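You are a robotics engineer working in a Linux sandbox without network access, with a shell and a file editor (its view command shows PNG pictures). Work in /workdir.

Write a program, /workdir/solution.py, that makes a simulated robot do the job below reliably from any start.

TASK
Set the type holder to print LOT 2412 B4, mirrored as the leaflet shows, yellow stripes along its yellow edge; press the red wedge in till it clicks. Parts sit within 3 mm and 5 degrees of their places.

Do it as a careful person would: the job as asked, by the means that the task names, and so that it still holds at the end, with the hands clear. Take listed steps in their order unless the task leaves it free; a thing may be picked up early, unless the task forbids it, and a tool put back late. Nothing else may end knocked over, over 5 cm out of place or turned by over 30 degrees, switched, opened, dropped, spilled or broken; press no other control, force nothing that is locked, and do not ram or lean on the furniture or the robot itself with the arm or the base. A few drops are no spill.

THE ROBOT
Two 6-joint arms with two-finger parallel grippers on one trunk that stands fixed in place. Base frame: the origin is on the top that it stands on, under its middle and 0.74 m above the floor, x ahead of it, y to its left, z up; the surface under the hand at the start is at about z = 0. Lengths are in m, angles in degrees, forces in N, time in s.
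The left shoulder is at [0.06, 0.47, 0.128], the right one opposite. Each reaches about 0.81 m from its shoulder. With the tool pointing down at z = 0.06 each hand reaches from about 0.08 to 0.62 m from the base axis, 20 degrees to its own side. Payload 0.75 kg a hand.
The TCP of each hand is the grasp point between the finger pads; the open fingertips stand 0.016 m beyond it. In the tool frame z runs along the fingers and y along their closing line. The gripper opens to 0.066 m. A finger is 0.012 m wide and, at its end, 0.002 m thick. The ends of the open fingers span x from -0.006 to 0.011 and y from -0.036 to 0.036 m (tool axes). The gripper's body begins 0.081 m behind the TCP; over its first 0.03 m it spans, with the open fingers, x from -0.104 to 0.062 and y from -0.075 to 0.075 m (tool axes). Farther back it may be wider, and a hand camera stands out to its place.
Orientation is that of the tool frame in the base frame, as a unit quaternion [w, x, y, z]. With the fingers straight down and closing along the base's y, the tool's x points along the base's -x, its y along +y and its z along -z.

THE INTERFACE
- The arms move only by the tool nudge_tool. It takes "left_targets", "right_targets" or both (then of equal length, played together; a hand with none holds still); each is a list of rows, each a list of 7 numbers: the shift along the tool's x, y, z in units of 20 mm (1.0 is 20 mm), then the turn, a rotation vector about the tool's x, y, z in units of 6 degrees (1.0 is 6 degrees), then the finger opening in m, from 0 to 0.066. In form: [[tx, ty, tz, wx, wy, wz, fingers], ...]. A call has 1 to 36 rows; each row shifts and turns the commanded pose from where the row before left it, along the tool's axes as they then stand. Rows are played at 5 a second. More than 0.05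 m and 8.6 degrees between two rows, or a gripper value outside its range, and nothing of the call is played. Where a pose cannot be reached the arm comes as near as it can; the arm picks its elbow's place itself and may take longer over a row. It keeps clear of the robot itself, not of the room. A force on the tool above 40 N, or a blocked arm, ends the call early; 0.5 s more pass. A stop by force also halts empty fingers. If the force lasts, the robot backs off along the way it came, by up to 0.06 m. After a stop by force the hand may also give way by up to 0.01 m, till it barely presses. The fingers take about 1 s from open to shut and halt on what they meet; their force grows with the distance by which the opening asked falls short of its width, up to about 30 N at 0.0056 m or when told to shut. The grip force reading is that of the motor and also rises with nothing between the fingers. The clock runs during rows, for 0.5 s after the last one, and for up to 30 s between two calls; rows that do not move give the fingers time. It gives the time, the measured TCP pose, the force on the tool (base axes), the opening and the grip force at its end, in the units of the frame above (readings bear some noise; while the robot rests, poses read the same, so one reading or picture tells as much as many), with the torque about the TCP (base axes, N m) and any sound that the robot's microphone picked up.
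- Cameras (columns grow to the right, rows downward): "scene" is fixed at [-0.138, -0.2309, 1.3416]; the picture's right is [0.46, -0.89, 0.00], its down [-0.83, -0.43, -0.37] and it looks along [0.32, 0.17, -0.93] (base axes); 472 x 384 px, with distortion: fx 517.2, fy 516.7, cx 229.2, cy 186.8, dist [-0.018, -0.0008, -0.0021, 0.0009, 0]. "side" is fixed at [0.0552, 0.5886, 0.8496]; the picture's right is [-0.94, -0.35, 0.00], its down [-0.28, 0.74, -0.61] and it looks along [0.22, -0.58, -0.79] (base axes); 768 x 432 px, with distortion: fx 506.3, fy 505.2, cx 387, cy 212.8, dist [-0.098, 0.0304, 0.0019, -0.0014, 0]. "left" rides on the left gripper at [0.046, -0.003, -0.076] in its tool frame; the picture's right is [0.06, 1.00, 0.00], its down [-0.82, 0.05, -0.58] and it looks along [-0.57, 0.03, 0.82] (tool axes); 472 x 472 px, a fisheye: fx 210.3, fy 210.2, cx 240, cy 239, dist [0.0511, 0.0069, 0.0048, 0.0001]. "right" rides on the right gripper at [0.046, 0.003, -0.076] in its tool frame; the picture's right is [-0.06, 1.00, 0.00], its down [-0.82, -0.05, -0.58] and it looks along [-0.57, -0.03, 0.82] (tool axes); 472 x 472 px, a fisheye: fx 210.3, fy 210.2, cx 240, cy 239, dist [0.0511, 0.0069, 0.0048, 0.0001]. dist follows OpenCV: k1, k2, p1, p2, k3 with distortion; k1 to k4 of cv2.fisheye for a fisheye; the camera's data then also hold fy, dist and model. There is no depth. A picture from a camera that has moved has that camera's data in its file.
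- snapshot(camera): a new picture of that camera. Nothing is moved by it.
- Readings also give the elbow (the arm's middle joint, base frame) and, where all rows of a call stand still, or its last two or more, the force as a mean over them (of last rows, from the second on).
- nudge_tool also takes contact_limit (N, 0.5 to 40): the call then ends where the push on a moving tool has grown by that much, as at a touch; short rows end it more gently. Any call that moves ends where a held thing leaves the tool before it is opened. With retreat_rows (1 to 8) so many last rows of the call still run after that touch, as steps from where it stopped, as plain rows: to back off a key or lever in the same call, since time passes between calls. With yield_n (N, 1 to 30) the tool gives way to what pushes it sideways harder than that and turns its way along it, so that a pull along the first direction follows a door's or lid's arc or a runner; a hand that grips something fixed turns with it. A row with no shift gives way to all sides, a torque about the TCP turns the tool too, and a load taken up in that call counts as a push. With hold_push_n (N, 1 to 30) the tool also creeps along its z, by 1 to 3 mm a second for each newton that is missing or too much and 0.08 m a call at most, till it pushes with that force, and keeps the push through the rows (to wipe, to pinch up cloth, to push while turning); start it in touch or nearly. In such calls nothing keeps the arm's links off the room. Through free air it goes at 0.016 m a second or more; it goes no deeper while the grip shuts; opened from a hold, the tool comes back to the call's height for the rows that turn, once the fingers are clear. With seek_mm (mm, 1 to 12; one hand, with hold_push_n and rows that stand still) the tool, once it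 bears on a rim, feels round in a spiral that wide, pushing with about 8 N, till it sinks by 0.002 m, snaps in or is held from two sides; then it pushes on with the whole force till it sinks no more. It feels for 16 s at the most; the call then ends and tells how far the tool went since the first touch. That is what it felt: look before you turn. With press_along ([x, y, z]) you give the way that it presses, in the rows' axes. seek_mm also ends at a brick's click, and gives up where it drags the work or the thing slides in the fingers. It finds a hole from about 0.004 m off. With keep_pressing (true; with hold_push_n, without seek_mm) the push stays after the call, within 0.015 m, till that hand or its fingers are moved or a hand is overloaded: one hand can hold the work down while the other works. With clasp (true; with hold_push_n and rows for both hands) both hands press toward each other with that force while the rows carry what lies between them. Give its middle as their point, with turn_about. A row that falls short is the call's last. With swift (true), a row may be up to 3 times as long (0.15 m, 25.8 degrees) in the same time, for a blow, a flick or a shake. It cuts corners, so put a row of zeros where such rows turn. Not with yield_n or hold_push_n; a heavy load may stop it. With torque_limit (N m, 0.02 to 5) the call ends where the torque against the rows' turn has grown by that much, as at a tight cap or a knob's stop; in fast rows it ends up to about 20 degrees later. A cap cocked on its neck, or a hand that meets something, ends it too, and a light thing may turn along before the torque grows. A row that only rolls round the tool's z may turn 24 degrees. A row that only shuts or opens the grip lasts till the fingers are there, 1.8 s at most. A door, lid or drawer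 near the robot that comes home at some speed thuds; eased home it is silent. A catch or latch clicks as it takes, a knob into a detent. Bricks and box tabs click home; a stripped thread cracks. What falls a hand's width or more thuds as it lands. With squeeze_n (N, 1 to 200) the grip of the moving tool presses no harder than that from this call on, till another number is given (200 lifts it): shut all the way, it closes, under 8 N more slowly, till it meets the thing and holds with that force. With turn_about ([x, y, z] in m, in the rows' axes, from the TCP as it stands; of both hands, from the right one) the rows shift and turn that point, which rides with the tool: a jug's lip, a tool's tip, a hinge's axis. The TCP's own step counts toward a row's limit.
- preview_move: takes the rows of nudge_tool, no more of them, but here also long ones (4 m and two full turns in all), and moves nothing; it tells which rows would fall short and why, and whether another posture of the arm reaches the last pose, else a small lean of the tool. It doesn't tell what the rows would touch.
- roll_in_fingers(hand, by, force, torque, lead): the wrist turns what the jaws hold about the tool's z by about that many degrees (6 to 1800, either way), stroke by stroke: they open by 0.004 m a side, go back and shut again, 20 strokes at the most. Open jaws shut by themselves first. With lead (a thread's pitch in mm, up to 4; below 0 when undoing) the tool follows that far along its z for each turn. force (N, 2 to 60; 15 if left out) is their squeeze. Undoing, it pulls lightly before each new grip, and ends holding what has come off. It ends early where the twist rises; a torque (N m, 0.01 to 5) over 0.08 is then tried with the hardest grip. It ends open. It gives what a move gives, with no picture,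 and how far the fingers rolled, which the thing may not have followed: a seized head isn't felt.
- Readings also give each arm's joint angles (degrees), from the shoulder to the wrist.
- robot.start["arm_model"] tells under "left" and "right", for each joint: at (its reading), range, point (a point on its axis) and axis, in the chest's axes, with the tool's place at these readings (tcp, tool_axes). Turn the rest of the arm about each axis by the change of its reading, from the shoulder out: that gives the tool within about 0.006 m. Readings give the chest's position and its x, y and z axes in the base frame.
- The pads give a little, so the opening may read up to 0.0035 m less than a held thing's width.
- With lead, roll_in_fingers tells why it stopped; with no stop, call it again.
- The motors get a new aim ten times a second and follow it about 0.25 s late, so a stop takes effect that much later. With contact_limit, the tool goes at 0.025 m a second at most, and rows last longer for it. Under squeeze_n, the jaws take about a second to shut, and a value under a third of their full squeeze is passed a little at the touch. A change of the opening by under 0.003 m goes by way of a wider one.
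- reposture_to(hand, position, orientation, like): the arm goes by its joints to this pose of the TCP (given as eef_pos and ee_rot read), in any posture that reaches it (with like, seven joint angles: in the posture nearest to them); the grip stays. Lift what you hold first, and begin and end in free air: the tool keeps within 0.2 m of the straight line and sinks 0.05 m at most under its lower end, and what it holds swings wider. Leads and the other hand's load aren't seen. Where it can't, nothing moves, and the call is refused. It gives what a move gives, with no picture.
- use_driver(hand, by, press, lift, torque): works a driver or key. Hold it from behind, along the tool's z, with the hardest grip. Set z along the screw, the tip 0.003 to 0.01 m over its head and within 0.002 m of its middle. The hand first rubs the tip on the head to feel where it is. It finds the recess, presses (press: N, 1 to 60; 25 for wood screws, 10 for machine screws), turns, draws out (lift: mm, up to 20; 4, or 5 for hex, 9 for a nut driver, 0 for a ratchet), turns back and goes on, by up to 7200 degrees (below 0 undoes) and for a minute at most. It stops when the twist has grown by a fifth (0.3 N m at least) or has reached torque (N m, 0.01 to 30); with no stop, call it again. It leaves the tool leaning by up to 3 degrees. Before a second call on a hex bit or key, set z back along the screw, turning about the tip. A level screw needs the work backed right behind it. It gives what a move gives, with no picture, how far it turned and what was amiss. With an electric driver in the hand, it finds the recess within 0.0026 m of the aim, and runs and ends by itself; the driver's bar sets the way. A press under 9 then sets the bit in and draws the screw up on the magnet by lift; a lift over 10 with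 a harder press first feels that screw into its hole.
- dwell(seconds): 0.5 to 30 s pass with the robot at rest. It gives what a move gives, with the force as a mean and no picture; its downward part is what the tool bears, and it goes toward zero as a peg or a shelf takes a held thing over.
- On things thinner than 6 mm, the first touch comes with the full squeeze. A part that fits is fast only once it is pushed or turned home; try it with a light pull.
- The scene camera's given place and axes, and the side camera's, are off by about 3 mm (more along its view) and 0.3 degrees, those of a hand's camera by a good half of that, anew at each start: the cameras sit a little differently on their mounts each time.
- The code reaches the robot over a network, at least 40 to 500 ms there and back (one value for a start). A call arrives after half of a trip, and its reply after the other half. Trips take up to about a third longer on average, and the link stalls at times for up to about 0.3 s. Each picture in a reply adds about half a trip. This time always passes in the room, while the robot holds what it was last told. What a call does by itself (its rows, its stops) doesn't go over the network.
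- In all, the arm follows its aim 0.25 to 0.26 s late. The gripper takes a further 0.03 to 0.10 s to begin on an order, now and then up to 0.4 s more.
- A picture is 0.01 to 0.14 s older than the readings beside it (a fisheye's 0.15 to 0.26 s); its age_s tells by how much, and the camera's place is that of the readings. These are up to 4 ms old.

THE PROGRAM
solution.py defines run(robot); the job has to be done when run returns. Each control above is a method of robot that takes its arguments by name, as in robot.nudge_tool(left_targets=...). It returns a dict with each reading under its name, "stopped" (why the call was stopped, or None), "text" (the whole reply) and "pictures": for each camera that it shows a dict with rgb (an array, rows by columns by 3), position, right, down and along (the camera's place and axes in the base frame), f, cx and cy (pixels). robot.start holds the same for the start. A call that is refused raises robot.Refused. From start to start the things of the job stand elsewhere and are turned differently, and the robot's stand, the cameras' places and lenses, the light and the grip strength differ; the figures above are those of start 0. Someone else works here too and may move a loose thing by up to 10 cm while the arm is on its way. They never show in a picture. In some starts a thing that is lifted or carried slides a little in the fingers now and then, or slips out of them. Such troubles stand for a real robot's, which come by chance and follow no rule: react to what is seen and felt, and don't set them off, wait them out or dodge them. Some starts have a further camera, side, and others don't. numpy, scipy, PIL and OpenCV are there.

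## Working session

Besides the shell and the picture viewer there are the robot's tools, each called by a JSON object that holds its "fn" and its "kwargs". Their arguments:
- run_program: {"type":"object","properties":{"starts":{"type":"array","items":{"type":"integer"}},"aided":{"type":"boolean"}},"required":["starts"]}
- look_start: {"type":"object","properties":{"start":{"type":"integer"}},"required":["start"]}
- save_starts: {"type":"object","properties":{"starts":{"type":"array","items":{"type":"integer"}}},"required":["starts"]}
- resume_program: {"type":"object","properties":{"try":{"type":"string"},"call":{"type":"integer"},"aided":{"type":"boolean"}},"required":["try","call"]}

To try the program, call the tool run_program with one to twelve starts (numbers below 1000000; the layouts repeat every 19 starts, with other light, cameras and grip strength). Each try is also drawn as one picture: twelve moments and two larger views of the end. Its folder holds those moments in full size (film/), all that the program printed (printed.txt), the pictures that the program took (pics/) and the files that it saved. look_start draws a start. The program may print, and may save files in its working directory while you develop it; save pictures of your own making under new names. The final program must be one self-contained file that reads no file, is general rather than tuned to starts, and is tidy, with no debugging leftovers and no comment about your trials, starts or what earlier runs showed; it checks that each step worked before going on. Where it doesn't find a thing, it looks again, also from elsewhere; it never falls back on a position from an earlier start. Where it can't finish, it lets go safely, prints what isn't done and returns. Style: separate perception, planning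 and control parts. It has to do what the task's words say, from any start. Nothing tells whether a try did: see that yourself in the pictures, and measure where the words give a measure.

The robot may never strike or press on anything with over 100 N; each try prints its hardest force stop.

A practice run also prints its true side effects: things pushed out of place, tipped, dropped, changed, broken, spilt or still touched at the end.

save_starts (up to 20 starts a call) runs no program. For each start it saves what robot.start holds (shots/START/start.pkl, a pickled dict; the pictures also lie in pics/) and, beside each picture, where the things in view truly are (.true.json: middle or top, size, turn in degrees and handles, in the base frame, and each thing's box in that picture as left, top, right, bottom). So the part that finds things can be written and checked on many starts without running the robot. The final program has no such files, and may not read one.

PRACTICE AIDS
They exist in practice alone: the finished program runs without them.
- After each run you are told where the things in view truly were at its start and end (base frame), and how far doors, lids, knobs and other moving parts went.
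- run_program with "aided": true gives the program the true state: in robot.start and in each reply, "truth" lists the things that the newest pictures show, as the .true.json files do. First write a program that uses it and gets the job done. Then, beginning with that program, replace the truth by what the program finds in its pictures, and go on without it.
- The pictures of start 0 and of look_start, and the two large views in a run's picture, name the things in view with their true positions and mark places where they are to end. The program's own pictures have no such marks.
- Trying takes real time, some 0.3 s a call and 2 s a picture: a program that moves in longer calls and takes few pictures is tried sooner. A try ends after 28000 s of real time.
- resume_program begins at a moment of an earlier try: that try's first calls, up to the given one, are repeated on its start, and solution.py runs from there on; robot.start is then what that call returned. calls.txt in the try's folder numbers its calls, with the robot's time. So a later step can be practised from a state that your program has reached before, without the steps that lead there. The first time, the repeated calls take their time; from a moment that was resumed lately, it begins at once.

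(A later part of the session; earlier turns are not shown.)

```bash
cd /workdir && cat src/i_arm.py src/e_find.py
```

```text
# ---------------------------------------------------------------- control: one arm

class Arm:
    """Drives one arm in joint space and makes up for the way its soft joints trail their command."""

    LAG = np.array([0.13, 1.0, 0.4, 0.11, 0.2, 0.14]) * DEG
    STIFFNESS = np.array([150.0, 265.0, 250.0, 100.0, 100.0, 30.0])

    def __init__(self, robot, hand, sounds):
        self.robot, self.hand, self.sounds = robot, hand, sounds
        self.model = Kinematics(robot.start, hand)
        self.bias, self.way, self.opening = np.zeros(6), np.zeros(6), 0.066
        self.read(robot.start)
        self.command = self.joints.copy()

    def read(self, reply):
        w, x, y, z = reply[self.hand + "_ee_rot"]
        pose = frame(Rotation.from_quat([x, y, z, w]).as_matrix(), reply[self.hand + "_eef_pos"])
        coarse = np.radians(reply[self.hand + "_joint angles"])[[0, 1, 3, 4, 5, 6]]
        fine = self.model.nominal_joints(pose, coarse)
        self.joints = coarse if fine is None else fine
        self.width = reply[self.hand + "_width"]
        self.force = np.array(reply[self.hand + "_ft_force"])
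        self.sounds += re.findall("snap|pop", str(reply.get("heard")))
        self.stopped = reply.get("stopped") or "out of reach" * ("out of reach" in reply.get("text", ""))

    @property
    def pose(self):
        return self.model.pose(self.joints)

    def rows(self, commands):
        """The argument that takes the command through these joint angles."""
        poses = [self.model.nominal(joints) for joints in [self.command] + commands]
        steps = [difference(a, b) for a, b in zip(poses, poses[1:])]
        return {self.hand + "_targets": [(step[:3] / 0.02).tolist() + (step[3:] / (6 * DEG)).tolist() + [self.opening] for step in steps]}

    def play(self, commands):
        """Sends commanded joint angles. Returns whether all of them were played."""
        for first in range(0, len(commands), 36):
            part = commands[first:first + 36]
            self.read(self.robot.nudge_tool(**self.rows(part)))
            self.command = part[-1]
            if self.stopped:
                self.command, self.way = self.joints + self.bias, np.zeros(6)
                return False
        return True

    def permits(self, stops):
        """Whether the robot, which keeps its own distance from itself, would reach the last two of these joint angles."""
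        commands = [self.command]
        for stop in np.array(stops) + self.bias:
            count = min(int(np.abs(stop - commands[-1]).max() / (14 * DEG)) + 1, 36 // len(stops))
            commands += list(np.linspace(commands[-1], stop, count + 1)[1:])
        try:
            text = self.robot.preview_move(**self.rows(commands[1:]))["text"]
        except self.robot.Refused:
            return True
        short = re.search(r"fall short: row ([\d, ]+)", text)
        return short is None or max(map(int, re.findall(r"\d+", short.group(1)))) < len(commands) - 1 - count

    def between(self, start, end, stride):
        """Commands on the joint-space line from start to end, at most `stride` apart."""
        count = 1
        while True:
            commands = [start + (end - start) * (i / count) for i in range(count + 1)]
            poses = [self.model.nominal(joints) for joints in commands]
            steps = np.array([difference(a, b) for a, b in zip(poses, poses[1:])])
            excess = max(np.linalg.norm(steps[:, :3], axis=1).max() / stride,
                         np.linalg.norm(steps[:, 3:], axis=1).max() / (8.3 * DEG))
            if excess <= 1:
                return commands[1:]
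            count = max(count + 1, int(count * excess))

    def settle(self):
        """Puts half of the standing offset down to the command having drifted from its reckoning."""
        self.command, self.bias = self.command - self.bias / 2, self.bias / 2

    def follow(self, route, free=True):
        """Moves through (joints, stride) legs. In free air, the end shows the standing offset of each joint."""
        commands, command, joints = [], self.command, self.joints
        for goal, stride in route:
            way = np.where(np.abs(goal - joints) > 0.06 * DEG, np.sign(goal - joints), 0)
            taken_up = command + np.abs(way) * (way - self.way) * self.LAG
            end = np.where(way != 0, goal + self.bias + way * self.LAG, command)
            if np.abs(taken_up - command).max() > 0.1 * DEG:
                commands += self.between(command, taken_up, 0.045)
            commands += self.between(taken_up, end, stride)
            command, joints, self.way = end, goal, np.where(way != 0, way, self.way)
        if not self.play(commands + [command]):
            return False
        if free:
            self.bias = np.where(way != 0, command - self.joints - way * self.LAG, self.bias)
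        return True

    def bear(self, force):
        """Changes the force that the tool puts on what it touches, without steering it aside."""
        change = self.model.jacobian(self.joints)[:3].T @ force / self.STIFFNESS
        end = self.command + change
        return self.play(self.between(self.command, end, 0.004) + [end])

    def set_fingers(self, opening):
        self.opening = float(opening)
        return self.play([self.command])


# ---------------------------------------------------------------- perception: finding things

TABLE = span((-60, -580, -1000), (640, 580, 1000))
SIGHT = 0.33


def blobs(view, screens):
    """Places that are darker, yellower or redder than the ground round them, with the kinds that could lie there."""
    cell = 2.5 * MM
    tints, known, points = view.flatten(np.r_[view.eye[:2], 0.012], 130, cell, screens)
    rays = points - view.eye
    distance = np.linalg.norm(rays, axis=-1)
    known &= (distance < SIGHT) & (-rays[..., 2] > 0.6 * distance) & TABLE.holds(points)
    if known.sum() < 200:
        return []
    light = brightness(tints)
    cues = np.dstack([np.log(light / 25) / 2.5, 0.2 + 0.6 * tints[..., 1:] / light[..., None]])
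    cues[~known] = np.median(cues[known], 0)
    ground = cv2.medianBlur(np.clip(cues * 255, 0, 255).astype(np.uint8), 25) / np.float32(255)
    lighter, yellower, redder = np.moveaxis((cues - ground) * np.float32([2.5, 1 / 0.6, 1 / 0.6]) * known[..., None], -1, 0)
    dark = cv2.morphologyEx(np.clip(-lighter, 0, 0.8), cv2.MORPH_CLOSE, np.ones((5, 5)))
    odd = np.dstack([(dark + np.clip(lighter, 0, 0.4)) / 0.15,
                     (np.clip(yellower, 0, 0.5) + 0.3 * np.clip(lighter, 0, 0.3)) / 0.07, np.clip(redder, 0, 0.8) / 0.15])
    odd = cv2.GaussianBlur(odd, (0, 0), 2.2) - cv2.GaussianBlur(odd, (0, 0), 8) * 0.7
    most = odd.max(-1)
    known &= -rays[..., 2] > 0.7 * distance
    rows, columns = np.nonzero((most == cv2.dilate(most, np.ones((13, 13)))) & (most > 1) & known)
    order = np.argsort(-most[rows, columns])[:30]
    return [(points[row, column], [kind for kind, cue in zip(FORMS, odd[row, column]) if cue > 0.6])
            for row, column in zip(rows[order], columns[order])]


def placing_doubt(view, point, across=6 * MM, height=2.5 * MM):
    """How far a thing that rests near this point may be off its guessed pose."""
    shift, angle = view.doubt
    height = np.linalg.norm([height, shift, angle * np.linalg.norm((point - view.eye)[:2])])
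    return np.array([across, across, height, angle + 0.3 * DEG, angle + 0.3 * DEG, 12 * DEG])


def mottle(face):
    """How many times brighter a face's light parts are than its dark ones."""
    dark, light = np.percentile(face[:, 0], [15, 90])
    return light / dark


def identify(view, sighting, screens):
    """Checks a fitted form's colours and reads its glyph. Sets its merit, which is zero for a false find."""
    form = sighting.form
    faces, ground = face_colours(view, form, sighting.pose)
    if 2 not in faces or len(ground) < 3 or sighting.shown < 0.6 or sighting.support < 0.4:
        return
    light, yellow, red = np.array([np.median(face, 0) for face in faces.values()]).T
    ground = np.percentile(ground, 65, 0)
    even = mottle(faces[2]) < (1.8 if form.rest == "end" else 1.35)
    if form.kind == "wedge":
        genuine = even and (red > np.maximum(yellow, ground[RED] + 0.15)).all()
    elif form.kind == "space":
        golden = (yellow > ground[YELLOW] + 0.12) & (yellow > 1.3 * red)
        glaring = light > 1.1 * ground[0]
        genuine = even and (golden | glaring).all() and (golden.any() or sighting.weakest > 0.6) and sighting.weakest > 0.3
    elif form.directed:
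        face = sighting.pose @ frame(None, 2 * form.middle)
        reading = read_face(view, face, screens=screens)
        genuine = reading is not None and reading[0].max() > 0.7 and striped(view, face)
        sighting.reading = reading[0] if genuine else None
    else:
        bluer = yellow[-1] < ground[YELLOW] - 0.05
        genuine = even and light[-1] < (0.95 if bluer else 0.75) * ground[0] and (bluer or yellow[-1] < 0.12) and sighting.weakest > 0.2
        slant = unit(view.eye - form.box(sighting.pose).pose[:3, 3]) @ sighting.pose[:3, 0]
        if form.rest != "down" and 0 in faces and abs(slant) > 0.45:
            sighting.faced = True
            if (mottle(faces[0]) > 1.45) != (slant > 0):
                sighting.turn_round()
    if genuine:
        sighting.merit = sighting.support + {"upright": 0.08, "side": 0, "end": -0.06, "down": -0.06}[form.rest]
        sighting.merit += 0 if sighting.reading is None else sighting.reading.max() - 0.6


def striped(view, face):
    """Whether a type's face is yellower at its foot than at its head."""
    points = np.array([[(x, y, 0) for x in (-4, 0, 4)] for y in (STRIPE_Y, 3, 9)]) * MM
    tints = view.sample(view.pixels(apply(face, points)))
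    yellow = (tints[..., YELLOW] / brightness(tints)).mean(1)
    return yellow[0] > yellow[1:].mean() + 0.04


def confirm(view, form, guess, screens):
    """The piece of this form that the picture shows near a guessed pose, or None."""
    sighting = fit_edges(view, form, guess, placing_doubt(view, guess[:3, 3]), screens=screens)
    if sighting is not None:
        identify(view, sighting, screens)
    return sighting if sighting is not None and sighting.merit > 0 else None


def track(view, form, pose, screens):
    """A known piece where it is expected, or None. Clear edges will do where glare or the fingers spoil the rest."""
    wide = round(4 * MM * view.focal[0] / np.linalg.norm(pose[:3, 3] - view.eye))
    found = []
    for reach in [3] + [wide] * (wide > 3):
        sighting = fit_edges(view, form, pose, placing_doubt(view, pose[:3, 3]), reach, screens)
        if sighting is not None:
            identify(view, sighting, screens)
            if not sighting.merit and sighting.distance < 0.17 and sighting.support > 0.6 and sighting.weakest > 0.25:
                sighting.merit = sighting.support
            found.append(sighting)
            if sighting.merit > 0.75 and sighting.weakest > 0.4:
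                break
    return max((item for item in found if item.merit > 0), key=lambda item: item.merit, default=None)


def examine(view, point, kinds, screens=(), level=1 * MM):
    """The piece of one of these kinds that best explains the picture at a point, or None."""
    foot = view.eye + (point - view.eye) * (view.eye[2] - level - 0.011) / (view.eye[2] - point[2])
    foot[2] = level
    found = []
    for score, guess in coarse_faces(view, foot, 17 * MM) if "type" in kinds else ():
        found.append(confirm(view, FORMS["type"][0], guess, screens) if score > 0.5 else None)
    if not any(sighting and sighting.reading.max() > 0.85 for sighting in found):
        forms = [form for kind in kinds for form in FORMS[kind]]
        guesses = sorted(zip(coarse_poses(view, forms, foot, 12 * MM, 1.25 * MM, screens), forms), key=lambda item: -item[0][0])
        for rank, ((score, guess), form) in enumerate(guesses):
            if score > 0.3 and (rank < 3 or form.rest == "upright"):
                found += [confirm(view, form, guess @ flat_frame(0, 0, 0, yaw), screens) for yaw in (0, np.pi)[:1 + form.directed]]
    best = max(filter(None, found), key=lambda item: item.merit, default=None)
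    return best if best and best.shown > 0.85 and best.merit > 0.6 else None


def find_pieces(view, screens=(), tracked=()):
    """All loose pieces that the picture shows, given some that were found where they were expected."""
    settled = [sighting.form.box(sighting.pose) for sighting in tracked if sighting.merit > 0.95]
    found = [examine(view, point, kinds, screens) for point, kinds in blobs(view, screens)
             if not any(box.hides(view.eye, point, 5 * MM) for box in settled)]
    kept = []
    for sighting in sorted(filter(None, found + list(tracked)), key=lambda item: -item.merit):
        if all(apart(sighting.pose, other.pose) > 0.016 for other in kept):
            kept.append(sighting)
    return kept


def plainly_shown(view, box, screens):
    """Whether a piece in this box could hardly be overlooked."""
    ray = box.pose[:3, 3] - view.eye
    distance = np.linalg.norm(ray)
    return distance < 0.29 and -ray[2] > 0.75 * distance and view.shows(box.corners(), None, screens).all()


def find_load(view, form, seen, mount, screens):
    """The piece between the fingers, which may have slid or swung from where it was last seen; or None."""
    axes, downward = np.abs((mount @ seen)[:3, :3].T), (view.pose @ seen)[2, :3] ** 2
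    doubt = np.r_[(axes @ [0.3, 1, 0.25] + 2.5 * downward) * MM, axes @ [0.3, 0.7, 0.5] * DEG]
    return fit_edges(view, form, view.pose @ seen, doubt, 6, screens)


def check_slot(view, label, pose, screens):
    """Whether the named piece stands upright near this pose in the holder (None if hidden), and its shift along the row."""
    form = upright_form(label)
    face = pose @ frame(None, 2 * form.middle)
    top = apply(face, np.array(list(itertools.product((-0.2, 0, 0.2), (-0.3, 0, 0.3), [0]))) * form.size)
    ray = view.eye - face[:3, 3]
    if ray[2] < 0.65 * np.linalg.norm(ray) or not view.shows(top, None, screens).all():
        return None, 0
    if form.kind == "type":
        reading = read_face(view, face, (3.5, 1))
        if reading is None:
            return None, 0
        glyph = GLYPHS.index(label)
        score, shift = reading[0][glyph], reading[1][glyph]
        right = score > max(0.7, reading[0].max() - 0.03) and striped(view, face @ frame(None, shift))
        return right, shift[0] * right
    tints = view.sample(view.pixels(top))
    yellow, red = np.median(tints[:, 1:] / brightness(tints)[:, None], 0)
    return (red > 0.5 if form.kind == "wedge" else yellow > 0.12 or np.median(brightness(tints)) > 230), 0


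def holder_boxes(pose):
    return [span((-103, -26.5, 0), (103, 26.5, 22)).placed(pose), span((-10, 26, 0), (10, 102, 22)).placed(pose)]


def row_boxes(pose, row):
    """The boxes of the pieces in a holder; `row` holds their labels and their places along it."""
    return [upright_form(label).box(pose @ frame(None, (x, 0, FLOOR))) for label, x in row]


def coarse_holder(view, screens):
    """The pose at which a bluish block with a yellow stripe and a dark handle best matches the picture."""
    cell = 4 * MM
    tints, known, points = view.flatten(np.r_[view.eye[:2], 0.022], 150, cell / 2, screens)
    known &= TABLE.holds(points)
    if known.sum() < 1000:
        return None
    light = brightness(tints)
    yellow = tints[..., YELLOW] / light
    cues = [np.clip((np.median(yellow[known]) - yellow) / 0.12, -0.5, 1), np.clip(np.log(np.median(light[known]) / light), 0, 0.6),
            np.clip(cv2.morphologyEx(yellow, cv2.MORPH_TOPHAT, np.ones((5, 5))) / 0.2, 0, 1)]
    cues = [cv2.blur(np.float32(cue * known), (2, 2))[::2, ::2] for cue in cues]
    grid = np.dstack(np.meshgrid(*[np.arange(-31, 32) * cell / MM] * 2))
    parts = (100, -19, 26), (116, -40, 40), (8, 45, 100), (26, 45, 100), (88, -25, -17.5), (88, -34, -8)
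    best = -np.inf, None
    for yaw in np.arange(72) * 5 * DEG:
        x, y = np.moveaxis(grid @ turn(Z * yaw)[:2, :2], -1, 0)
        masks = [np.float32((np.abs(x) < half) & (y > near) & (y < far)) for half, near, far in parts]
        score = sum(cv2.filter2D(cue, -1, inner / inner.sum() - (outer - inner) / (outer - inner).sum(), borderType=cv2.BORDER_CONSTANT)
                    for cue, inner, outer in zip(cues, masks[::2], masks[1::2]))
        if score.max() > best[0]:
            row, column = np.unravel_index(score.argmax(), score.shape)
            best = score.max(), flat_frame(*points[2 * row, 2 * column, :2], 0, yaw)
    return best[1] if best[0] > 0.55 else None


def lengthwise(view, pose, row):
    """How far the holder is from a pose along its length, by its ends, its handle and the glyphs set in it."""
    ends, shifts, score = HOLDER_ENDS, np.arange(-60, 61) * MM, []
    for shift in shifts:
        there = pose @ frame(None, X * shift)
        index, tint = ends.edges_from(apply(inverse(there), view.eye))
        points = apply(there, ends.points[index] + 1e-4 * np.stack([0 * ends.out[index], ends.along[index], ends.out[index]]))
        pixels, along, out = view.pixels(points)
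        normals = unit(along - pixels)[:, ::-1] * (1, -1)
        normals *= np.sign((normals * (out - pixels)).sum(1))[:, None]
        miss, strength = edge_offsets(view, pixels, normals, tint, 2)
        shown = view.shows(points[0], pixels, row_boxes(there, row[:1] + row[-1:]))
        score.append((shown * np.where(tint == YELLOW, 2, 1) * (strength * np.exp(-0.5 * (miss / 1.3) ** 2) - 0.25)).sum())
    steps = np.arange(-160, 161)
    points = apply(pose, np.stack(np.meshgrid(steps, 11.7 - np.arange(20), [35.5]), -1)[:, :, 0] * MM)
    light = -view.sample(view.pixels(points))[..., DARK]
    shown = np.convolve(view.shows(points).mean(0), np.ones(14) / 14, "valid") > 0.8
    for label, x in row:
        if label in GLYPHS:
            face = cv2.GaussianBlur(np.float32(FACES[..., GLYPHS.index(label)]), (0, 0), 0.8)
            match = cv2.matchTemplate(light, face, cv2.TM_CCOEFF_NORMED)[0]
            score += 10 * np.interp((shifts + x) / MM, steps[:-13] + 6.5, np.maximum(match - 0.6, 0) * shown, 0, 0)
    return shifts[np.argmax(score - np.minimum(np.abs(shifts) / (5 * MM), 1.5 + np.abs(shifts) / 0.04))]


def fit_holder(view, guess, off, row):
    """The holder as fitted from a guess that is `off` (m) at the most sideways, or None."""
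    doubt = placing_doubt(view, guess[:3, 3], off, 0.3 * MM)
    doubt[5] = off / 0.1
    first = np.clip((off + view.doubt[0]) * view.focal[0] / np.linalg.norm(view.eye - guess[:3, 3] - 2 * HOLDER.middle), 3, 12)
    sides = fit_edges(view, HOLDER_SIDES, guess, doubt, first, row_boxes(guess, row))
    if sides is None or sides.support < 0.3:
        return None
    guess = sides.pose @ frame(None, X * lengthwise(view, sides.pose, row))
    sighting = fit_edges(view, HOLDER, guess, doubt, min(first, 4), row_boxes(guess, row))
    return sighting if sighting and sighting.support > 0.4 and sighting.marked in (True, None) and sighting.weakest > 0.15 else None


def find_holder(view, expected, row):
    """The holder where it is expected, or else wherever the picture shows it; or None."""
    for off in () if expected is None else (2.5 * MM, 7 * MM):
        sighting = fit_holder(view, expected, off, row)
        if sighting is not None:
            return sighting
    guess = coarse_holder(view, ())
    sighting = None if guess is None else fit_holder(view, guess, 7 * MM, row)
    return sighting if sighting and sighting.marked and sighting.support > 0.45 and sighting.shown > 0.5 else None


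def leaflet_boxes(pose):
    """The leaning board, and the stand behind it."""
    return [span((-210, 0, -4), (210, 303, 0)).placed(pose @ LEAFLET_FACE), span((-200, 90, 0), (200, 195, 150)).placed(pose)]


def find_leaflet(views, around, back, steps):
    """Score and pose (middle of its foot) of the leaflet, searched for up to `back` before and behind a pose."""
    def ink(light, known):
        mean = cv2.GaussianBlur(light * known, (0, 0), 3) / (cv2.GaussianBlur(known, (0, 0), 3) + 1e-3)
        return np.tanh((mean - light) / (0.25 * mean + 1e-3)) * known

    cell = 7.5 * MM
    pattern = cv2.resize(1 - 0.18 * LEAFLET_PRINT, None, fx=2, fy=2)
    pattern = ink(pattern, np.ones_like(pattern))
    aside = int(2.5 * back / cell)
    grid = np.stack(np.meshgrid(np.arange(-27.5 - aside, 28 + aside), np.arange(39.5, 0, -1), [0.0]), -1)[:, :, 0] * cell
    best = 0, None
    for y, yaw in itertools.product(np.linspace(-back, back, steps[0]), np.linspace(-2, 2, steps[1]) * back):
        pose = around @ flat_frame(0, y, 0, yaw)
        points = apply(pose @ LEAFLET_FACE, grid)
        strip = 0
        for view in views:
            pixels = view.pixels(points)
            strip = strip + ink(brightness(view.sample(pixels)), np.float32(view.shows(points, pixels)))
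        score = cv2.matchTemplate(strip, pattern, cv2.TM_CCORR_NORMED)[0]
        if score.max() > best[0]:
            best = score.max(), pose @ frame(None, X * (score.argmax() - aside) * cell)
    return best


def find_trays(views, screens):
    """Boxes round the large patches that are more orange than the table."""
    cell, middle = 3 * MM, np.array([0.29, 0, 0.008])
    total, count = 0, 1e-6
    for view in views:
        tints, known, points = view.flatten(middle, 190, cell, screens)
        distance = np.linalg.norm(points - view.eye, axis=-1)
        known &= TABLE.holds(points) & (distance < 0.5)
        if known.any():
            orange = tints[..., 1:].sum(-1) / brightness(tints)
            weight = known / distance ** 3
            total, count = total + weight * (orange - np.percentile(orange[known], 35)), count + weight
    orange = np.float32(total / count)
    mask = np.uint8(orange > max(0.05, 0.45 * np.percentile(orange[count > 1], 96)))
    mask = cv2.morphologyEx(cv2.morphologyEx(mask, cv2.MORPH_CLOSE, np.ones((3, 3))), cv2.MORPH_OPEN, np.ones((7, 7)))
    trays = []
    for contour in cv2.findContours(mask, cv2.RETR_EXTERNAL, cv2.CHAIN_APPROX_SIMPLE)[0]:
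        centre, size, angle = cv2.minAreaRect(contour)
        if min(size) * cell > 0.08:
            pose = flat_frame(*middle[:2] + (np.array(centre) - 190) * cell, 0.005, angle * DEG)
            trays.append(Box(pose, np.r_[(np.array(size) + 1) * cell / 2, 0.005]))
    return trays
```

```bash
cd /workdir && cp -r src src_bak3 && cat exp/ed.py && cat exp/harness.py && cat src/d_sight.py
```

```text
def sub(path, old, new, count=1):
    path='/workdir/src/'+path; s=open(path).read()
    assert s.count(old)>=1, (path, old[:60], 'missing')
    assert s.count(old)==count, (path, old[:60], s.count(old))
    open(path,'w').write(s.replace(old,new))
def between(path, first, last, new):
    """replace from `first` up to (not including) `last`"""
    path='/workdir/src/'+path; s=open(path).read()
    assert s.count(first)==1,(path,first,s.count(first))
    i=s.index(first); j=len(s) if last is None else s.index(last,i+len(first))
    open(path,'w').write(s[:i]+new+s[j:])
import pickle,time,sys,traceback,shutil,os,copy
import numpy as np
import sol as S
from sol import MM,DEG
np.set_printoptions(precision=1,suppress=True,linewidth=220,formatter={'float':'{:.1f}'.format,'int':str})
NAMES={'letter l':'L','letter o':'O','letter t':'T','letter b':'B','figure one':'1','figure two':'2','figure four':'4','figure three':'3','figure five':'5','figure seven':'7','figure eight':'8','brass':'space','lock':'wedge'}
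def label(t):
    for k,v in NAMES.items():
        if t['name'].startswith(k+' '): return v
def tpose(t):
    T=S.flat_frame(*t['centre'][:2],t['foot_top_z'][0],t['yaw']*DEG)
    return T@S.frame(None,(0,-0.037,0)) if 'holder' in t['name'] else T
def readlog(path):
    out=[]
    with open(path,'rb') as f:
        while True:
            try: out.append(pickle.load(f))
            except Exception: return out
class Stop(BaseException): pass
class Logger:
    def __init__(s,robot,start=None,n=0,write=True):
        s.robot=robot; s.start=start or robot.start; s.Refused=robot.Refused; s.n=n; s.t=0; s.truth=[]; s.f=open('log.pkl','wb') if write else None; s.put('start',{},s.start); s.t0=time.time(); s.pics=0
    def put(s,*e):
        if s.f: pickle.dump(e,s.f); s.f.flush()
    def call(s,name,kw):
        if name=='preview_move' and isinstance(s.robot,Replay) and s.robot.log[s.robot.i+1][0]!=name: return dict(text='')
        r=getattr(s.robot,name)(**kw); s.n+=1; s.put(name,kw,r); s.t=r.get('t',s.t)
        if name=='snapshot': s.truth=r.get('truth',[]); s.pics+=1; s.picture=r['pictures'][kw['camera']]
        elif name=='nudge_tool':
            extra=[l for l in r['text'].split('\n') if l and not l.startswith(('t:','left_','right_','chest')) and 'joints allow' not in l]
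            if extra or r['stopped']: say('TEXT',r['stopped'],extra)
        return r
    def nudge_tool(s,**kw): return s.call('nudge_tool',kw)
    def snapshot(s,**kw): return s.call('snapshot',kw)
    def preview_move(s,**kw): return s.call('preview_move',kw)
    def dwell(s,**kw): return s.call('dwell',kw)
class Replay:
    class Refused(Exception): pass
    def __init__(s,log): s.log=log; s.start=log[0][2]; s.i=0
    def __getattr__(s,name):
        def f(**kw):
            s.i+=1
            if s.i>=len(s.log): raise Stop('log ends')
            if s.log[s.i][0]!=name or list(kw)!=list(s.log[s.i][1]): raise Stop(f'diverged at {s.i}')
            return s.log[s.i][2]
        return f
R=None; JOB=None; HOOK=None; OPT={}
OUT=sys.stdout
def say(*a): print(f'[{R.n} {R.t:.0f}s]',*a,flush=True,file=OUT)
def echo(*a):
    say('PRINT',*a)
    if OUT is not sys.stdout: print(f'[{R.n}]',*a)
    if a[0]=='Trying again:':
        OPT['maxset']=OPT.get('maxset',99)-1
        if OPT['maxset']<=0: raise Stop('maxset')
S.print=echo
def name(t): return f"{t.label}{'' if t.form.rest=='upright' else ':'+t.form.rest}"
def where(T): return np.r_[T[:3,3]/MM,S.heading(T[:3,0])/DEG]
FORMS=[f for k in S.FORMS.values() for f in k]+[S.HOLDER]
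class P(pickle.Pickler):
    def persistent_id(s,o):
        if isinstance(o,S.Form): return FORMS.index(o)
        if isinstance(o,Logger): return 'robot'
        if isinstance(o,np.ndarray) and o.size>100000 and o.ndim==3: return 'big'
class U(pickle.Unpickler):
    def persistent_load(s,i): return R if i=='robot' else None if i=='big' else FORMS[i]
def wrap(cls,method,before=None,after=None):
    if not hasattr(cls,method): return
    old=getattr(cls,method)
    def new(self,*a,**k):
        if before: before(self,*a,**k)
        r=old(self,*a,**k)
        if after: after(self,r,*a,**k)
        return r
    setattr(cls,method,new)
def listing(w): return ' '.join(f'{name(t)}({t.latest[0,3]/MM:.0f},{t.latest[1,3]/MM:.0f},{t.latest[2,3]/MM:.0f})' for t in w.pieces)
def looked(job,view,*a,**k):
    w=job.world; arm=job.active; seen=[t for t in w.pieces if t.view is view]; H=w.holder
    msg=f"look#{R.pics} {sys._getframe(2).f_code.co_name[:6]} {arm.hand[0]} {(arm.pose[:3,3]/MM).round().astype(int)} d={view.doubt[0]/MM:.1f}/{view.doubt[1]/DEG:.2f} "+','.join(name(t) for t in seen)
    if H is not None and H.view is view: msg+=f' H{where(H.latest)}'
    elif H is not None and H.misses: msg+=' H-missed'
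    if job.load:
        P_=arm.pose@job.seat; msg+=f' load{"" if job.load.visible else " UNSEEN"} seat{job.seat[:3,3]/MM} p{np.arctan2(job.seat[0,2],-job.seat[2,2])/DEG:.0f}'
        if H is not None and H.view is view: msg+=f' inH{where(S.inverse(H.latest)@P_)}'
        th=[t for t in R.truth if 'holder' in t['name']]; tp=[t for t in R.truth if label(t)==job.load.thing.label and np.linalg.norm(np.array(t['centre'])-P_[:3,3])<.05]
        if th and tp and H is not None and H.view is view:
            t=min(tp,key=lambda t:np.linalg.norm(np.array(t['centre'])-P_[:3,3]-.011*S.Z)); f=job.load.thing.form
            e=(S.apply(S.inverse(H.latest)@P_,f.middle+(.8*MM if f.kind=='type' else .2*MM)*S.Z)-S.apply(S.inverse(tpose(th[0])),t['centre']))/MM; tilt=np.arccos(P_[2,2])/DEG
            msg+=f" err{e} tilt {tilt:.0f}/{t['tilt']}"+(' SLIDE' if np.abs(e).max()>3.2 or abs(tilt-t['tilt'])>5 else '')
    say(msg)
    if HOOK: HOOK(job,view)
    if R.pics>=OPT.get('maxpics',999): raise Stop('maxpics')
def advancing(job):
    if R.f:
        S.Job=OLD
        with open(f'ck{R.n}.pkl','wb') as f: P(f).dump(job)
    say('== advance',len(job.world.row),np.array(job.world.row)/MM-S.SLOTS[:len(job.world.row)]/MM,f'real {time.time()-R.t0:.0f}s cpu {time.process_time():.0f}s')
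    if len(job.world.row)>=OPT.get('upto',99): raise Stop('upto')
def picking(job,t):
    z=t.grip.tool[:3,2]; say(f"pick {name(t.thing)} {where(t.thing.latest)} {job.arms[t.model].hand} lean {np.arccos(-z[2])/DEG:.0f} swing {t.grip.swing/DEG:.0f} open {t.grip.opening/MM:.0f} cost {t.cost:.1f}",'-> slot' if t.slotted else f'-> {where(t.goal)} tilt {np.arccos(t.goal[2,2])/DEG:.0f}')
def glided(job,r,pose,*a,**k):
    if OPT.get('glides',True):
        arm=job.active; say('   glide',sys._getframe(2).f_code.co_name,f'z={pose[2,3]/MM:.1f} err(tool)',S.difference(pose,arm.pose)/np.repeat([MM,DEG],3),'F',arm.force,f'w {arm.width/MM:.1f}')
wrap(S.Job,'look',None,looked); wrap(S.Job,'advance',advancing); wrap(S.Job,'pick',picking); wrap(S.Job,'glide',None,glided)
wrap(S.Job,'survey',None,lambda job,r:say('surveyed',listing(job.world),'missing',job.world.missing(),'trays',[np.r_[where(t.pose)[[0,1,3]],2*t.half[:2]/MM] for t in job.world.trays],'leaflet',where(job.world.leaflet),job.world.leaflet_score,[m.errors/np.r_[[DEG]*6,[MM]*3,[DEG]*3,[MM]*3,[DEG]*3] for m in job.arms]))
wrap(S.World,'forget',lambda w,t:say('forget',name(t),where(t.latest)))
wrap(S.World,'read_row',None,lambda w,r,v:say('   row',''.join('?' if x is None else '+' if x else 'X' for x in r),(np.array(w.row)-S.SLOTS[:len(w.row)])/MM) if r else None)
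wrap(S.Arm,'set_fingers',None,lambda a,r,*k:say(f'   fingers {k[0]/MM:.0f} -> {a.width/MM:.1f}'))
wrap(S.Arm,'bear',None,lambda a,r,*k:say('   bear',k[0],'F',a.force,a.pose[:3,3]/MM))
OLD=S.Job
def upgrade(job):
    job.surveyed=True
    if not hasattr(job,'sounds'):
        job.sounds=[]; job.astray=[]; job.__dict__.pop('locked',None)
        for a in job.arms.values(): a.sounds=job.sounds; a.stopped=None
        job.planner.permits={m:a.permits for m,a in job.arms.items()}
wrap(S.Arm,'permits',None,lambda a,r,st:say('   permits',r,a.model.pose(st[-1])[:3,3]/MM) if OPT.get('permits') else None)
def run(robot,resume=None,write=True,patch=None,**opt):
    global R,JOB,OUT
    if write: OUT=open('trace.txt','w')
    OPT.update(opt)
    if write: shutil.copy(S.__file__,'sol.py')
    if patch: exec(open(patch).read(),globals())
    if resume:
        R=Logger(robot,n=resume[1],write=write); JOB=U(open(f'/workdir/runs/{resume[0]}/ck{resume[1]}.pkl','rb')).load(); upgrade(JOB); S.Job=lambda r:JOB
    else:
        R=Logger(robot,write=write)
        def make(r):
            global JOB
            JOB=OLD(r); return JOB
        S.Job=make
    try: S.run(R)
    except Stop as e: echo('STOP',e)
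    except Exception: traceback.print_exc(file=sys.stdout)
    echo(f'end real {time.time()-R.t0:.0f}s cpu {time.process_time():.0f}s pics {R.pics}')


# ---------------------------------------------------------------- perception: one picture

def contrasts(change):
    """A change of the three tints, as the five ways in which an edge can stand out."""
    return np.concatenate([change, -change[..., :1], np.linalg.norm(change, axis=-1, keepdims=True)], -1)


def brightness(tints):
    return np.maximum(25 - tints[..., DARK], 10)


class View:
    """A picture, and the pose from which it is believed to have been taken."""

    def __init__(self, picture, pose, doubt=(3 * MM, 0.3 * DEG)):
        self.tints = cv2.GaussianBlur(picture["rgb"].astype(np.float32), (0, 0), 0.6) @ TINTS.T
        self.focal, self.middle = np.array([picture["f"], picture["fy"]]), np.array([picture["cx"], picture["cy"]])
        self.lens, self.fisheye = picture["dist"], picture["model"] == "fisheye"
        self.pose, self.doubt, self.screens, self.fingers, self.load = pose, doubt, [], None, None

    @property
    def eye(self):
        return self.pose[:3, 3]

    def pixels(self, points):
        x, y, z = np.moveaxis(apply(inverse(self.pose), points), -1, 0)
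        if self.fisheye:
            off = np.maximum(np.hypot(x, y), 1e-9)
            angle = np.arctan2(off, z)
            scale = angle / off * np.polyval(np.r_[self.lens[::-1], 1], angle * angle)
            return np.stack([x * scale, y * scale], -1) * self.focal + self.middle
        k1, k2, p1, p2, k3 = self.lens
        x, y = np.clip(np.stack([x, y]) / np.maximum(z, 1e-3), -1.2, 1.2)
        square = x * x + y * y
        scale = np.polyval([k3, k2, k1, 1], square) + 2 * (p1 * y + p2 * x)
        return np.stack([x * scale + p2 * square, y * scale + p1 * square], -1) * self.focal + self.middle

    def frames(self, points, pixels=None):
        """Whether the points lie in the picture, clear of the hand and of what it holds."""
        pixels = self.pixels(points) if pixels is None else pixels
        shown = ((pixels > 4) & (pixels < np.array(self.tints.shape[1::-1]) - 5)).all(-1)
        if self.fingers is not None:
            shown &= np.linalg.norm(pixels - self.middle, axis=-1) < 1.17 * self.focal[0]
            shown &= ~behind_fingers(unit(apply(inverse(self.pose), points)), self.fingers)
        if self.load is not None:
            shown &= ~self.load.placed(self.pose).hides(self.eye, points, 1.5 * MM)
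        return shown

    def shows(self, points, pixels=None, screens=()):
        """Whether the points lie in the picture with nothing known in front of them."""
        shown = self.frames(points, pixels)
        for box in self.screens + list(screens):
            shown &= ~box.hides(self.eye, points, 1.2 * MM)
        return shown

    def sample(self, pixels):
        flat = pixels.reshape(-1, pixels.shape[-2], 2).astype(np.float32)
        tints = cv2.remap(self.tints, flat, None, cv2.INTER_CUBIC, borderMode=cv2.BORDER_REPLICATE)
        return tints.reshape(pixels.shape[:-1] + (3,))

    def flatten(self, middle, count, cell, screens=()):
        """The picture on a level grid round a point: tints, where they are known, and the grid's points."""
        steps = np.arange(-count, count + 1) * cell
        points = middle + np.stack(np.meshgrid(steps, steps, [0.0]), -1)[:, :, 0]
        pixels = self.pixels(points)
        return self.sample(pixels), self.shows(points, pixels, screens), points


def finger_outline(mount, width):
    """Planes through the camera, in its axes, that bound what each finger hides."""
    corners = np.array([(-1, 0, 15), (-24.8, 6.3, -53), (8.5, 0, 15.5), (12.5, 17, -17), (20, 20, -35), (20, 60, -35), (0, 20, -40)])
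    planes = []
    for side in (-1, 1):
        rays = apply(inverse(mount), (corners * MM + Y * width / 2) * (1, side, 1))
        normals = unit(np.cross(rays[[0, 2, 2, 4]], rays[[1, 3, 0, 5]]))
        planes.append(normals * np.sign(normals @ rays[6])[:, None])
    return np.vstack(planes + [-mount[2, :3] - 0.25 * mount[0, :3]])


def behind_fingers(rays, planes):
    within = np.moveaxis(rays @ planes.T > -0.8 * DEG, -1, 0)
    return np.any([inner & (outer & tip | knuckle) for inner, outer, tip, knuckle in (within[:4], within[4:8])], 0) | within[8]


@dataclass(eq=False)
class Sighting:
    """A form fitted to a picture. `seen` and `weight` tell what the picture alone says of its pose to the camera.

    `marked` tells whether the yellow marking was found, and is None where it is out of sight.
    """
    form: Form
    pose: np.ndarray
    seen: np.ndarray
    weight: np.ndarray
    support: float
    weakest: float
    marked: bool
    shown: float
    distance: float
    reading: np.ndarray = None
    merit: float = 0.0
    faced: bool = False

    def turn_round(self):
        """Swaps the two ends of a form that looks the same either way."""
        half = frame(turn(Z * np.pi))
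        self.pose, self.seen = self.pose @ half, self.seen @ half
        self.weight = step_map(half) @ self.weight @ step_map(half).T


def coarse_poses(view, forms, middle, reach, cell, screens=(), yaw_step=10 * DEG):
    """For each form, the score and pose at which its edges best match the picture round a point on its level."""
    level = middle[2] + forms[0].size[2]
    margin = int((max(np.linalg.norm(form.size) for form in forms) * 0.55 + 0.016) / cell)
    leeway = int(reach / cell)
    tints, known, _ = view.flatten(np.r_[middle[:2], level], margin + leeway, cell, screens)
    scale = cv2.GaussianBlur(brightness(tints), (0, 0), 3)[..., None] * 8
    dx, dy = cv2.Sobel(tints, -1, 1, 0) / scale, cv2.Sobel(tints, -1, 0, 1) / scale
    ways = np.arange(16) * np.pi / 8
    inward = np.stack([contrasts(-np.float32(np.cos(way)) * dx - np.float32(np.sin(way)) * dy) for way in ways])
    inward = np.maximum(inward - 0.5 * np.abs(np.roll(inward, 4, 0)), 0)
    maps = np.where(known[..., None], inward / (inward + 0.06), np.float32(0.2)).transpose(0, 3, 1, 2)
    windows = np.lib.stride_tricks.sliding_window_view(np.ascontiguousarray(maps), (2 * leeway + 1,) * 2, (2, 3))
    results = []
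    for form in forms:
        best = -1, None
        for yaw in np.arange(0, np.pi * (1 + form.directed) - 1e-6, yaw_step):
            pose = flat_frame(*middle, yaw)
            index, tint = form.edges_from(apply(inverse(pose), view.eye))
            ends = apply(pose, form.points[index] + 1e-4 * np.stack([0 * form.out[index], form.along[index], form.out[index]]))
            flat = (view.eye + (ends - view.eye) * (level - view.eye[2]) / (ends[..., 2:] - view.eye[2]))[..., :2]
            normal = (flat[1] - flat[0])[:, ::-1] * (1, -1)
            normal *= np.sign((normal * (flat[2] - flat[0])).sum(1))[:, None]
            way = np.round(heading(normal.T) / ways[1]).astype(int) % 16
            column, row = np.clip(np.round((flat[0] - middle[:2]) / cell).astype(int) + margin, 0, 2 * margin).T
            share = np.where(tint == YELLOW, 1.5, 1.0).astype(np.float32)
            score = np.tensordot(share / share.sum(), windows[way, tint, row, column], 1)
            if score.max() > best[0]:
                row, column = np.unravel_index(score.argmax(), score.shape)
                best = score.max(), moved(pose, np.array([column - leeway, row - leeway, 0]) * cell)
        results.append(best)
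    return results


def coarse_faces(view, middle, reach):
    """Scores and poses of the two upright types, turned differently, whose faces best match the picture round a point."""
    leeway = int(reach / FACE_CELL)
    tints = view.flatten(middle + Z * TYPE_SIZE[2] * MM, 10 + leeway, FACE_CELL)[0]
    strokes = cv2.morphologyEx(tints[..., :2] * np.float32([-1, 1]), cv2.MORPH_TOPHAT, cv2.getStructuringElement(cv2.MORPH_ELLIPSE, (9, 9)))
    windows = np.lib.stride_tricks.sliding_window_view(strokes, (21, 21), (0, 1)).reshape(-1, 2, 21 * 21).swapaxes(0, 1).copy()
    count = FACE_COVERS.sum(1)
    scatter = np.sqrt(np.maximum(windows ** 2 @ FACE_COVERS.T - (windows @ FACE_COVERS.T) ** 2 / count, 0) + 16 * count)
    glyph = (windows[0] @ FACE_PATTERNS[:, :-1].reshape(-1, 21 * 21).T).reshape(-1, len(FACE_YAWS), len(GLYPHS)).max(2)
    match = (glyph / scatter[0] + windows[1] @ FACE_PATTERNS[:, -1].T / scatter[1]) / 2
    for _ in range(2):
        row, column, yaw = np.unravel_index(match.argmax(), (2 * leeway + 1, 2 * leeway + 1, len(FACE_YAWS)))
        yield match.max(), flat_frame(*middle + np.array([column - leeway, row - leeway, 0]) * FACE_CELL, FACE_YAWS[yaw])
        match[:, np.abs(wrap(FACE_YAWS - FACE_YAWS[yaw])) < 45 * DEG] = 0


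def fit_edges(view, form, guess, doubt, widest=3, screens=()):
    """Fits a form's edges to the picture, from a guess off by about `doubt` (a step) or `widest` pixels. May give None.

    Two more unknowns take up how far blur and glare shift the outline and the markings outward.
    """
    prior = np.diag(1 / np.r_[doubt, 0.5, 0.5] ** 2)
    pose, swell = guess, np.zeros(2)
    for reach in np.round(2 * np.r_[np.geomspace(widest, 1.5, 4 + (widest > 4)), 1.5]) / 2:
        index, tint = form.edges_from(apply(inverse(pose), view.eye))
        points = apply(pose, form.points[index])
        pixels = view.pixels(points + 1e-5 * np.vstack([np.zeros(3), pose[:3, :3].T])[:, None])
        shown = view.shows(points, pixels[0], screens)
        if shown.sum() < 8:
            return None
        index, tint, pixels = index[shown], tint[shown], pixels[:, shown]
        slope = (pixels[1:] - pixels[0]).transpose(1, 2, 0) / 1e-5
        normal = unit(np.einsum("nij,nj->ni", slope, form.along[index]))[:, ::-1] * (1, -1)
        slope = np.einsum("ni,nij->nj", normal, slope)
        sign = np.sign((slope * form.out[index]).sum(1))[:, None]
        normal, slope = normal * sign, slope * sign
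        group = np.stack([~form.marking[index], tint == YELLOW], 1)
        miss, strength = edge_offsets(view, pixels[0] + (group @ swell)[:, None] * normal, normal, tint, reach)
        on_ground = apply(pose, form.points[index])[:, 2] < pose[2, 3] + MM
        weight = np.where(on_ground, 0.25, 1) * strength / (1 + (miss / (0.3 * reach)) ** 2) / 0.4 ** 2
        rows = np.hstack([slope, np.cross(form.points[index], slope), group])
        matrix, pull = rows.T @ (rows * weight[:, None]), rows.T @ (weight * miss)
        step = np.linalg.solve(matrix + prior, pull - prior @ np.r_[difference(guess, pose), swell])
        last, pose, swell = pose, stepped(pose, step[:6]), swell + step[6:]
    pull[6:] -= prior[6:, 6:] @ (swell - step[6:])
    drop = matrix[:6, 6:] @ np.linalg.inv(matrix[6:, 6:] + prior[6:, 6:])
    weight = matrix[:6, :6] - drop @ matrix[6:, :6] + np.linalg.inv(spread(100, 30))
    seen = inverse(view.pose) @ stepped(last, np.linalg.solve(weight, pull[:6] - drop @ pull[6:]))
    hits = strength * np.exp(-0.5 * (miss / 0.8) ** 2)
    quarter = np.round(heading(normal.T) / (np.pi / 2)) % 4
    weakest = min(hits[quarter == k].mean() for k in set(quarter) if (quarter == k).sum() > max(1, len(hits) / 14))
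    marked = hits[tint == YELLOW].mean() > 0.45 if (tint == YELLOW).sum() > 5 else None
    return Sighting(form, pose, seen, weight, hits.mean(), weakest, marked, shown.mean(), np.linalg.norm(pose[:3, 3] - view.eye))


def edge_offsets(view, pixels, normals, tint, reach):
    """How far out from each pixel the nearest clear edge lies, and how clear it is (0 to 1)."""
    steps = np.arange(-reach - 1, reach + 1.01, 0.5)
    tints = view.sample(pixels[:, None] + steps[:, None] * normals[:, None])
    each = np.arange(len(pixels))
    fall = contrasts(tints[:, :-2] - tints[:, 2:])[each, :, tint]
    peak = (fall[:, 1:-1] >= fall[:, :-2]) & (fall[:, 1:-1] > fall[:, 2:])
    best = np.argmax(peak * fall[:, 1:-1] * np.exp(-0.5 * (steps[2:-2] / reach) ** 2), 1)
    before, top, after = (fall[each, best + k] for k in range(3))
    offset = steps[best + 2] + 0.25 * np.clip((before - after) / np.minimum(before - 2 * top + after, -1e-6), -1, 1)
    strength = peak[each, best] * np.maximum(top - 2, 0) / brightness(tints).mean(1)
    return offset, strength / (strength + 0.03)


def read_face(view, face, leeway=(1, 1), screens=()):
    """How well each glyph matches a type's face (frame in its middle), with the best match's shift. None if it is hidden."""
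    face = face @ frame(None, 1.1 * MM * Z)
    corners = apply(face, np.array([(0, 0, 0), (1, 0, 0), (0, 1, 0)]) * MM)
    shifts = np.array(list(itertools.product(*(np.arange(-most, most + 0.01, 0.5) for most in leeway), [0.0])))
    grid = np.stack(np.meshgrid(np.arange(14) - 6.5, 11.7 - np.arange(20), [0.0]), -1).reshape(-1, 3)
    shown = view.shows(apply(face, grid * MM), None, screens)
    if shown.mean() < 0.8:
        return None
    pixels = view.pixels(corners)
    blur = 1 / np.linalg.norm(pixels[1:] - pixels[0], axis=1)
    faces = cv2.GaussianBlur(np.pad(FACES, ((4, 4), (3, 3), (0, 0))), (0, 0), blur[0], None, blur[1])[3:-3, 3:-3]
    light = -view.sample(view.pixels(apply(face, (grid[shown] + shifts[:, None]) * MM)))[..., DARK]
    faces = faces.reshape(-1, len(GLYPHS))[shown].T
    match = unit(light - light.mean(1, keepdims=True)) @ unit(faces - faces.mean(1, keepdims=True)).T
    return match.max(0), shifts[match.argmax(0)] * MM


def colours(view, points):
    """Brightness, yellowness and redness at those of the points that show."""
    tints = view.sample(view.pixels(points))[view.shows(points)]
    return np.c_[brightness(tints), tints[:, 1:] / brightness(tints)[:, None]]


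def face_colours(view, form, pose):
    """The colours on each face that shows, by the axis of its normal, and on the ground round the form."""
    eye, grid = apply(inverse(pose), view.eye), np.array(list(itertools.product((-1, -0.5, 0, 0.5, 1), repeat=3)))
    faces = {}
    for axis, normal in enumerate(np.diag(np.sign(eye))):
        points = (0.6 * grid[grid[:, axis] == 0] + normal) * form.size / 2 + form.middle
        if unit(eye - points.mean(0)) @ normal > 0.25:
            faces[axis] = colours(view, apply(pose, points))
    ring = grid[(grid[:, 2] == 0) & (np.abs(grid).max(1) == 1)] * (form.size / 2 + 9 * MM)
    ring = ring[~form.box(IDENTITY).hides(eye, ring, 2 * MM)]
    return {axis: face for axis, face in faces.items() if len(face) > 8}, colours(view, apply(pose, ring))
```

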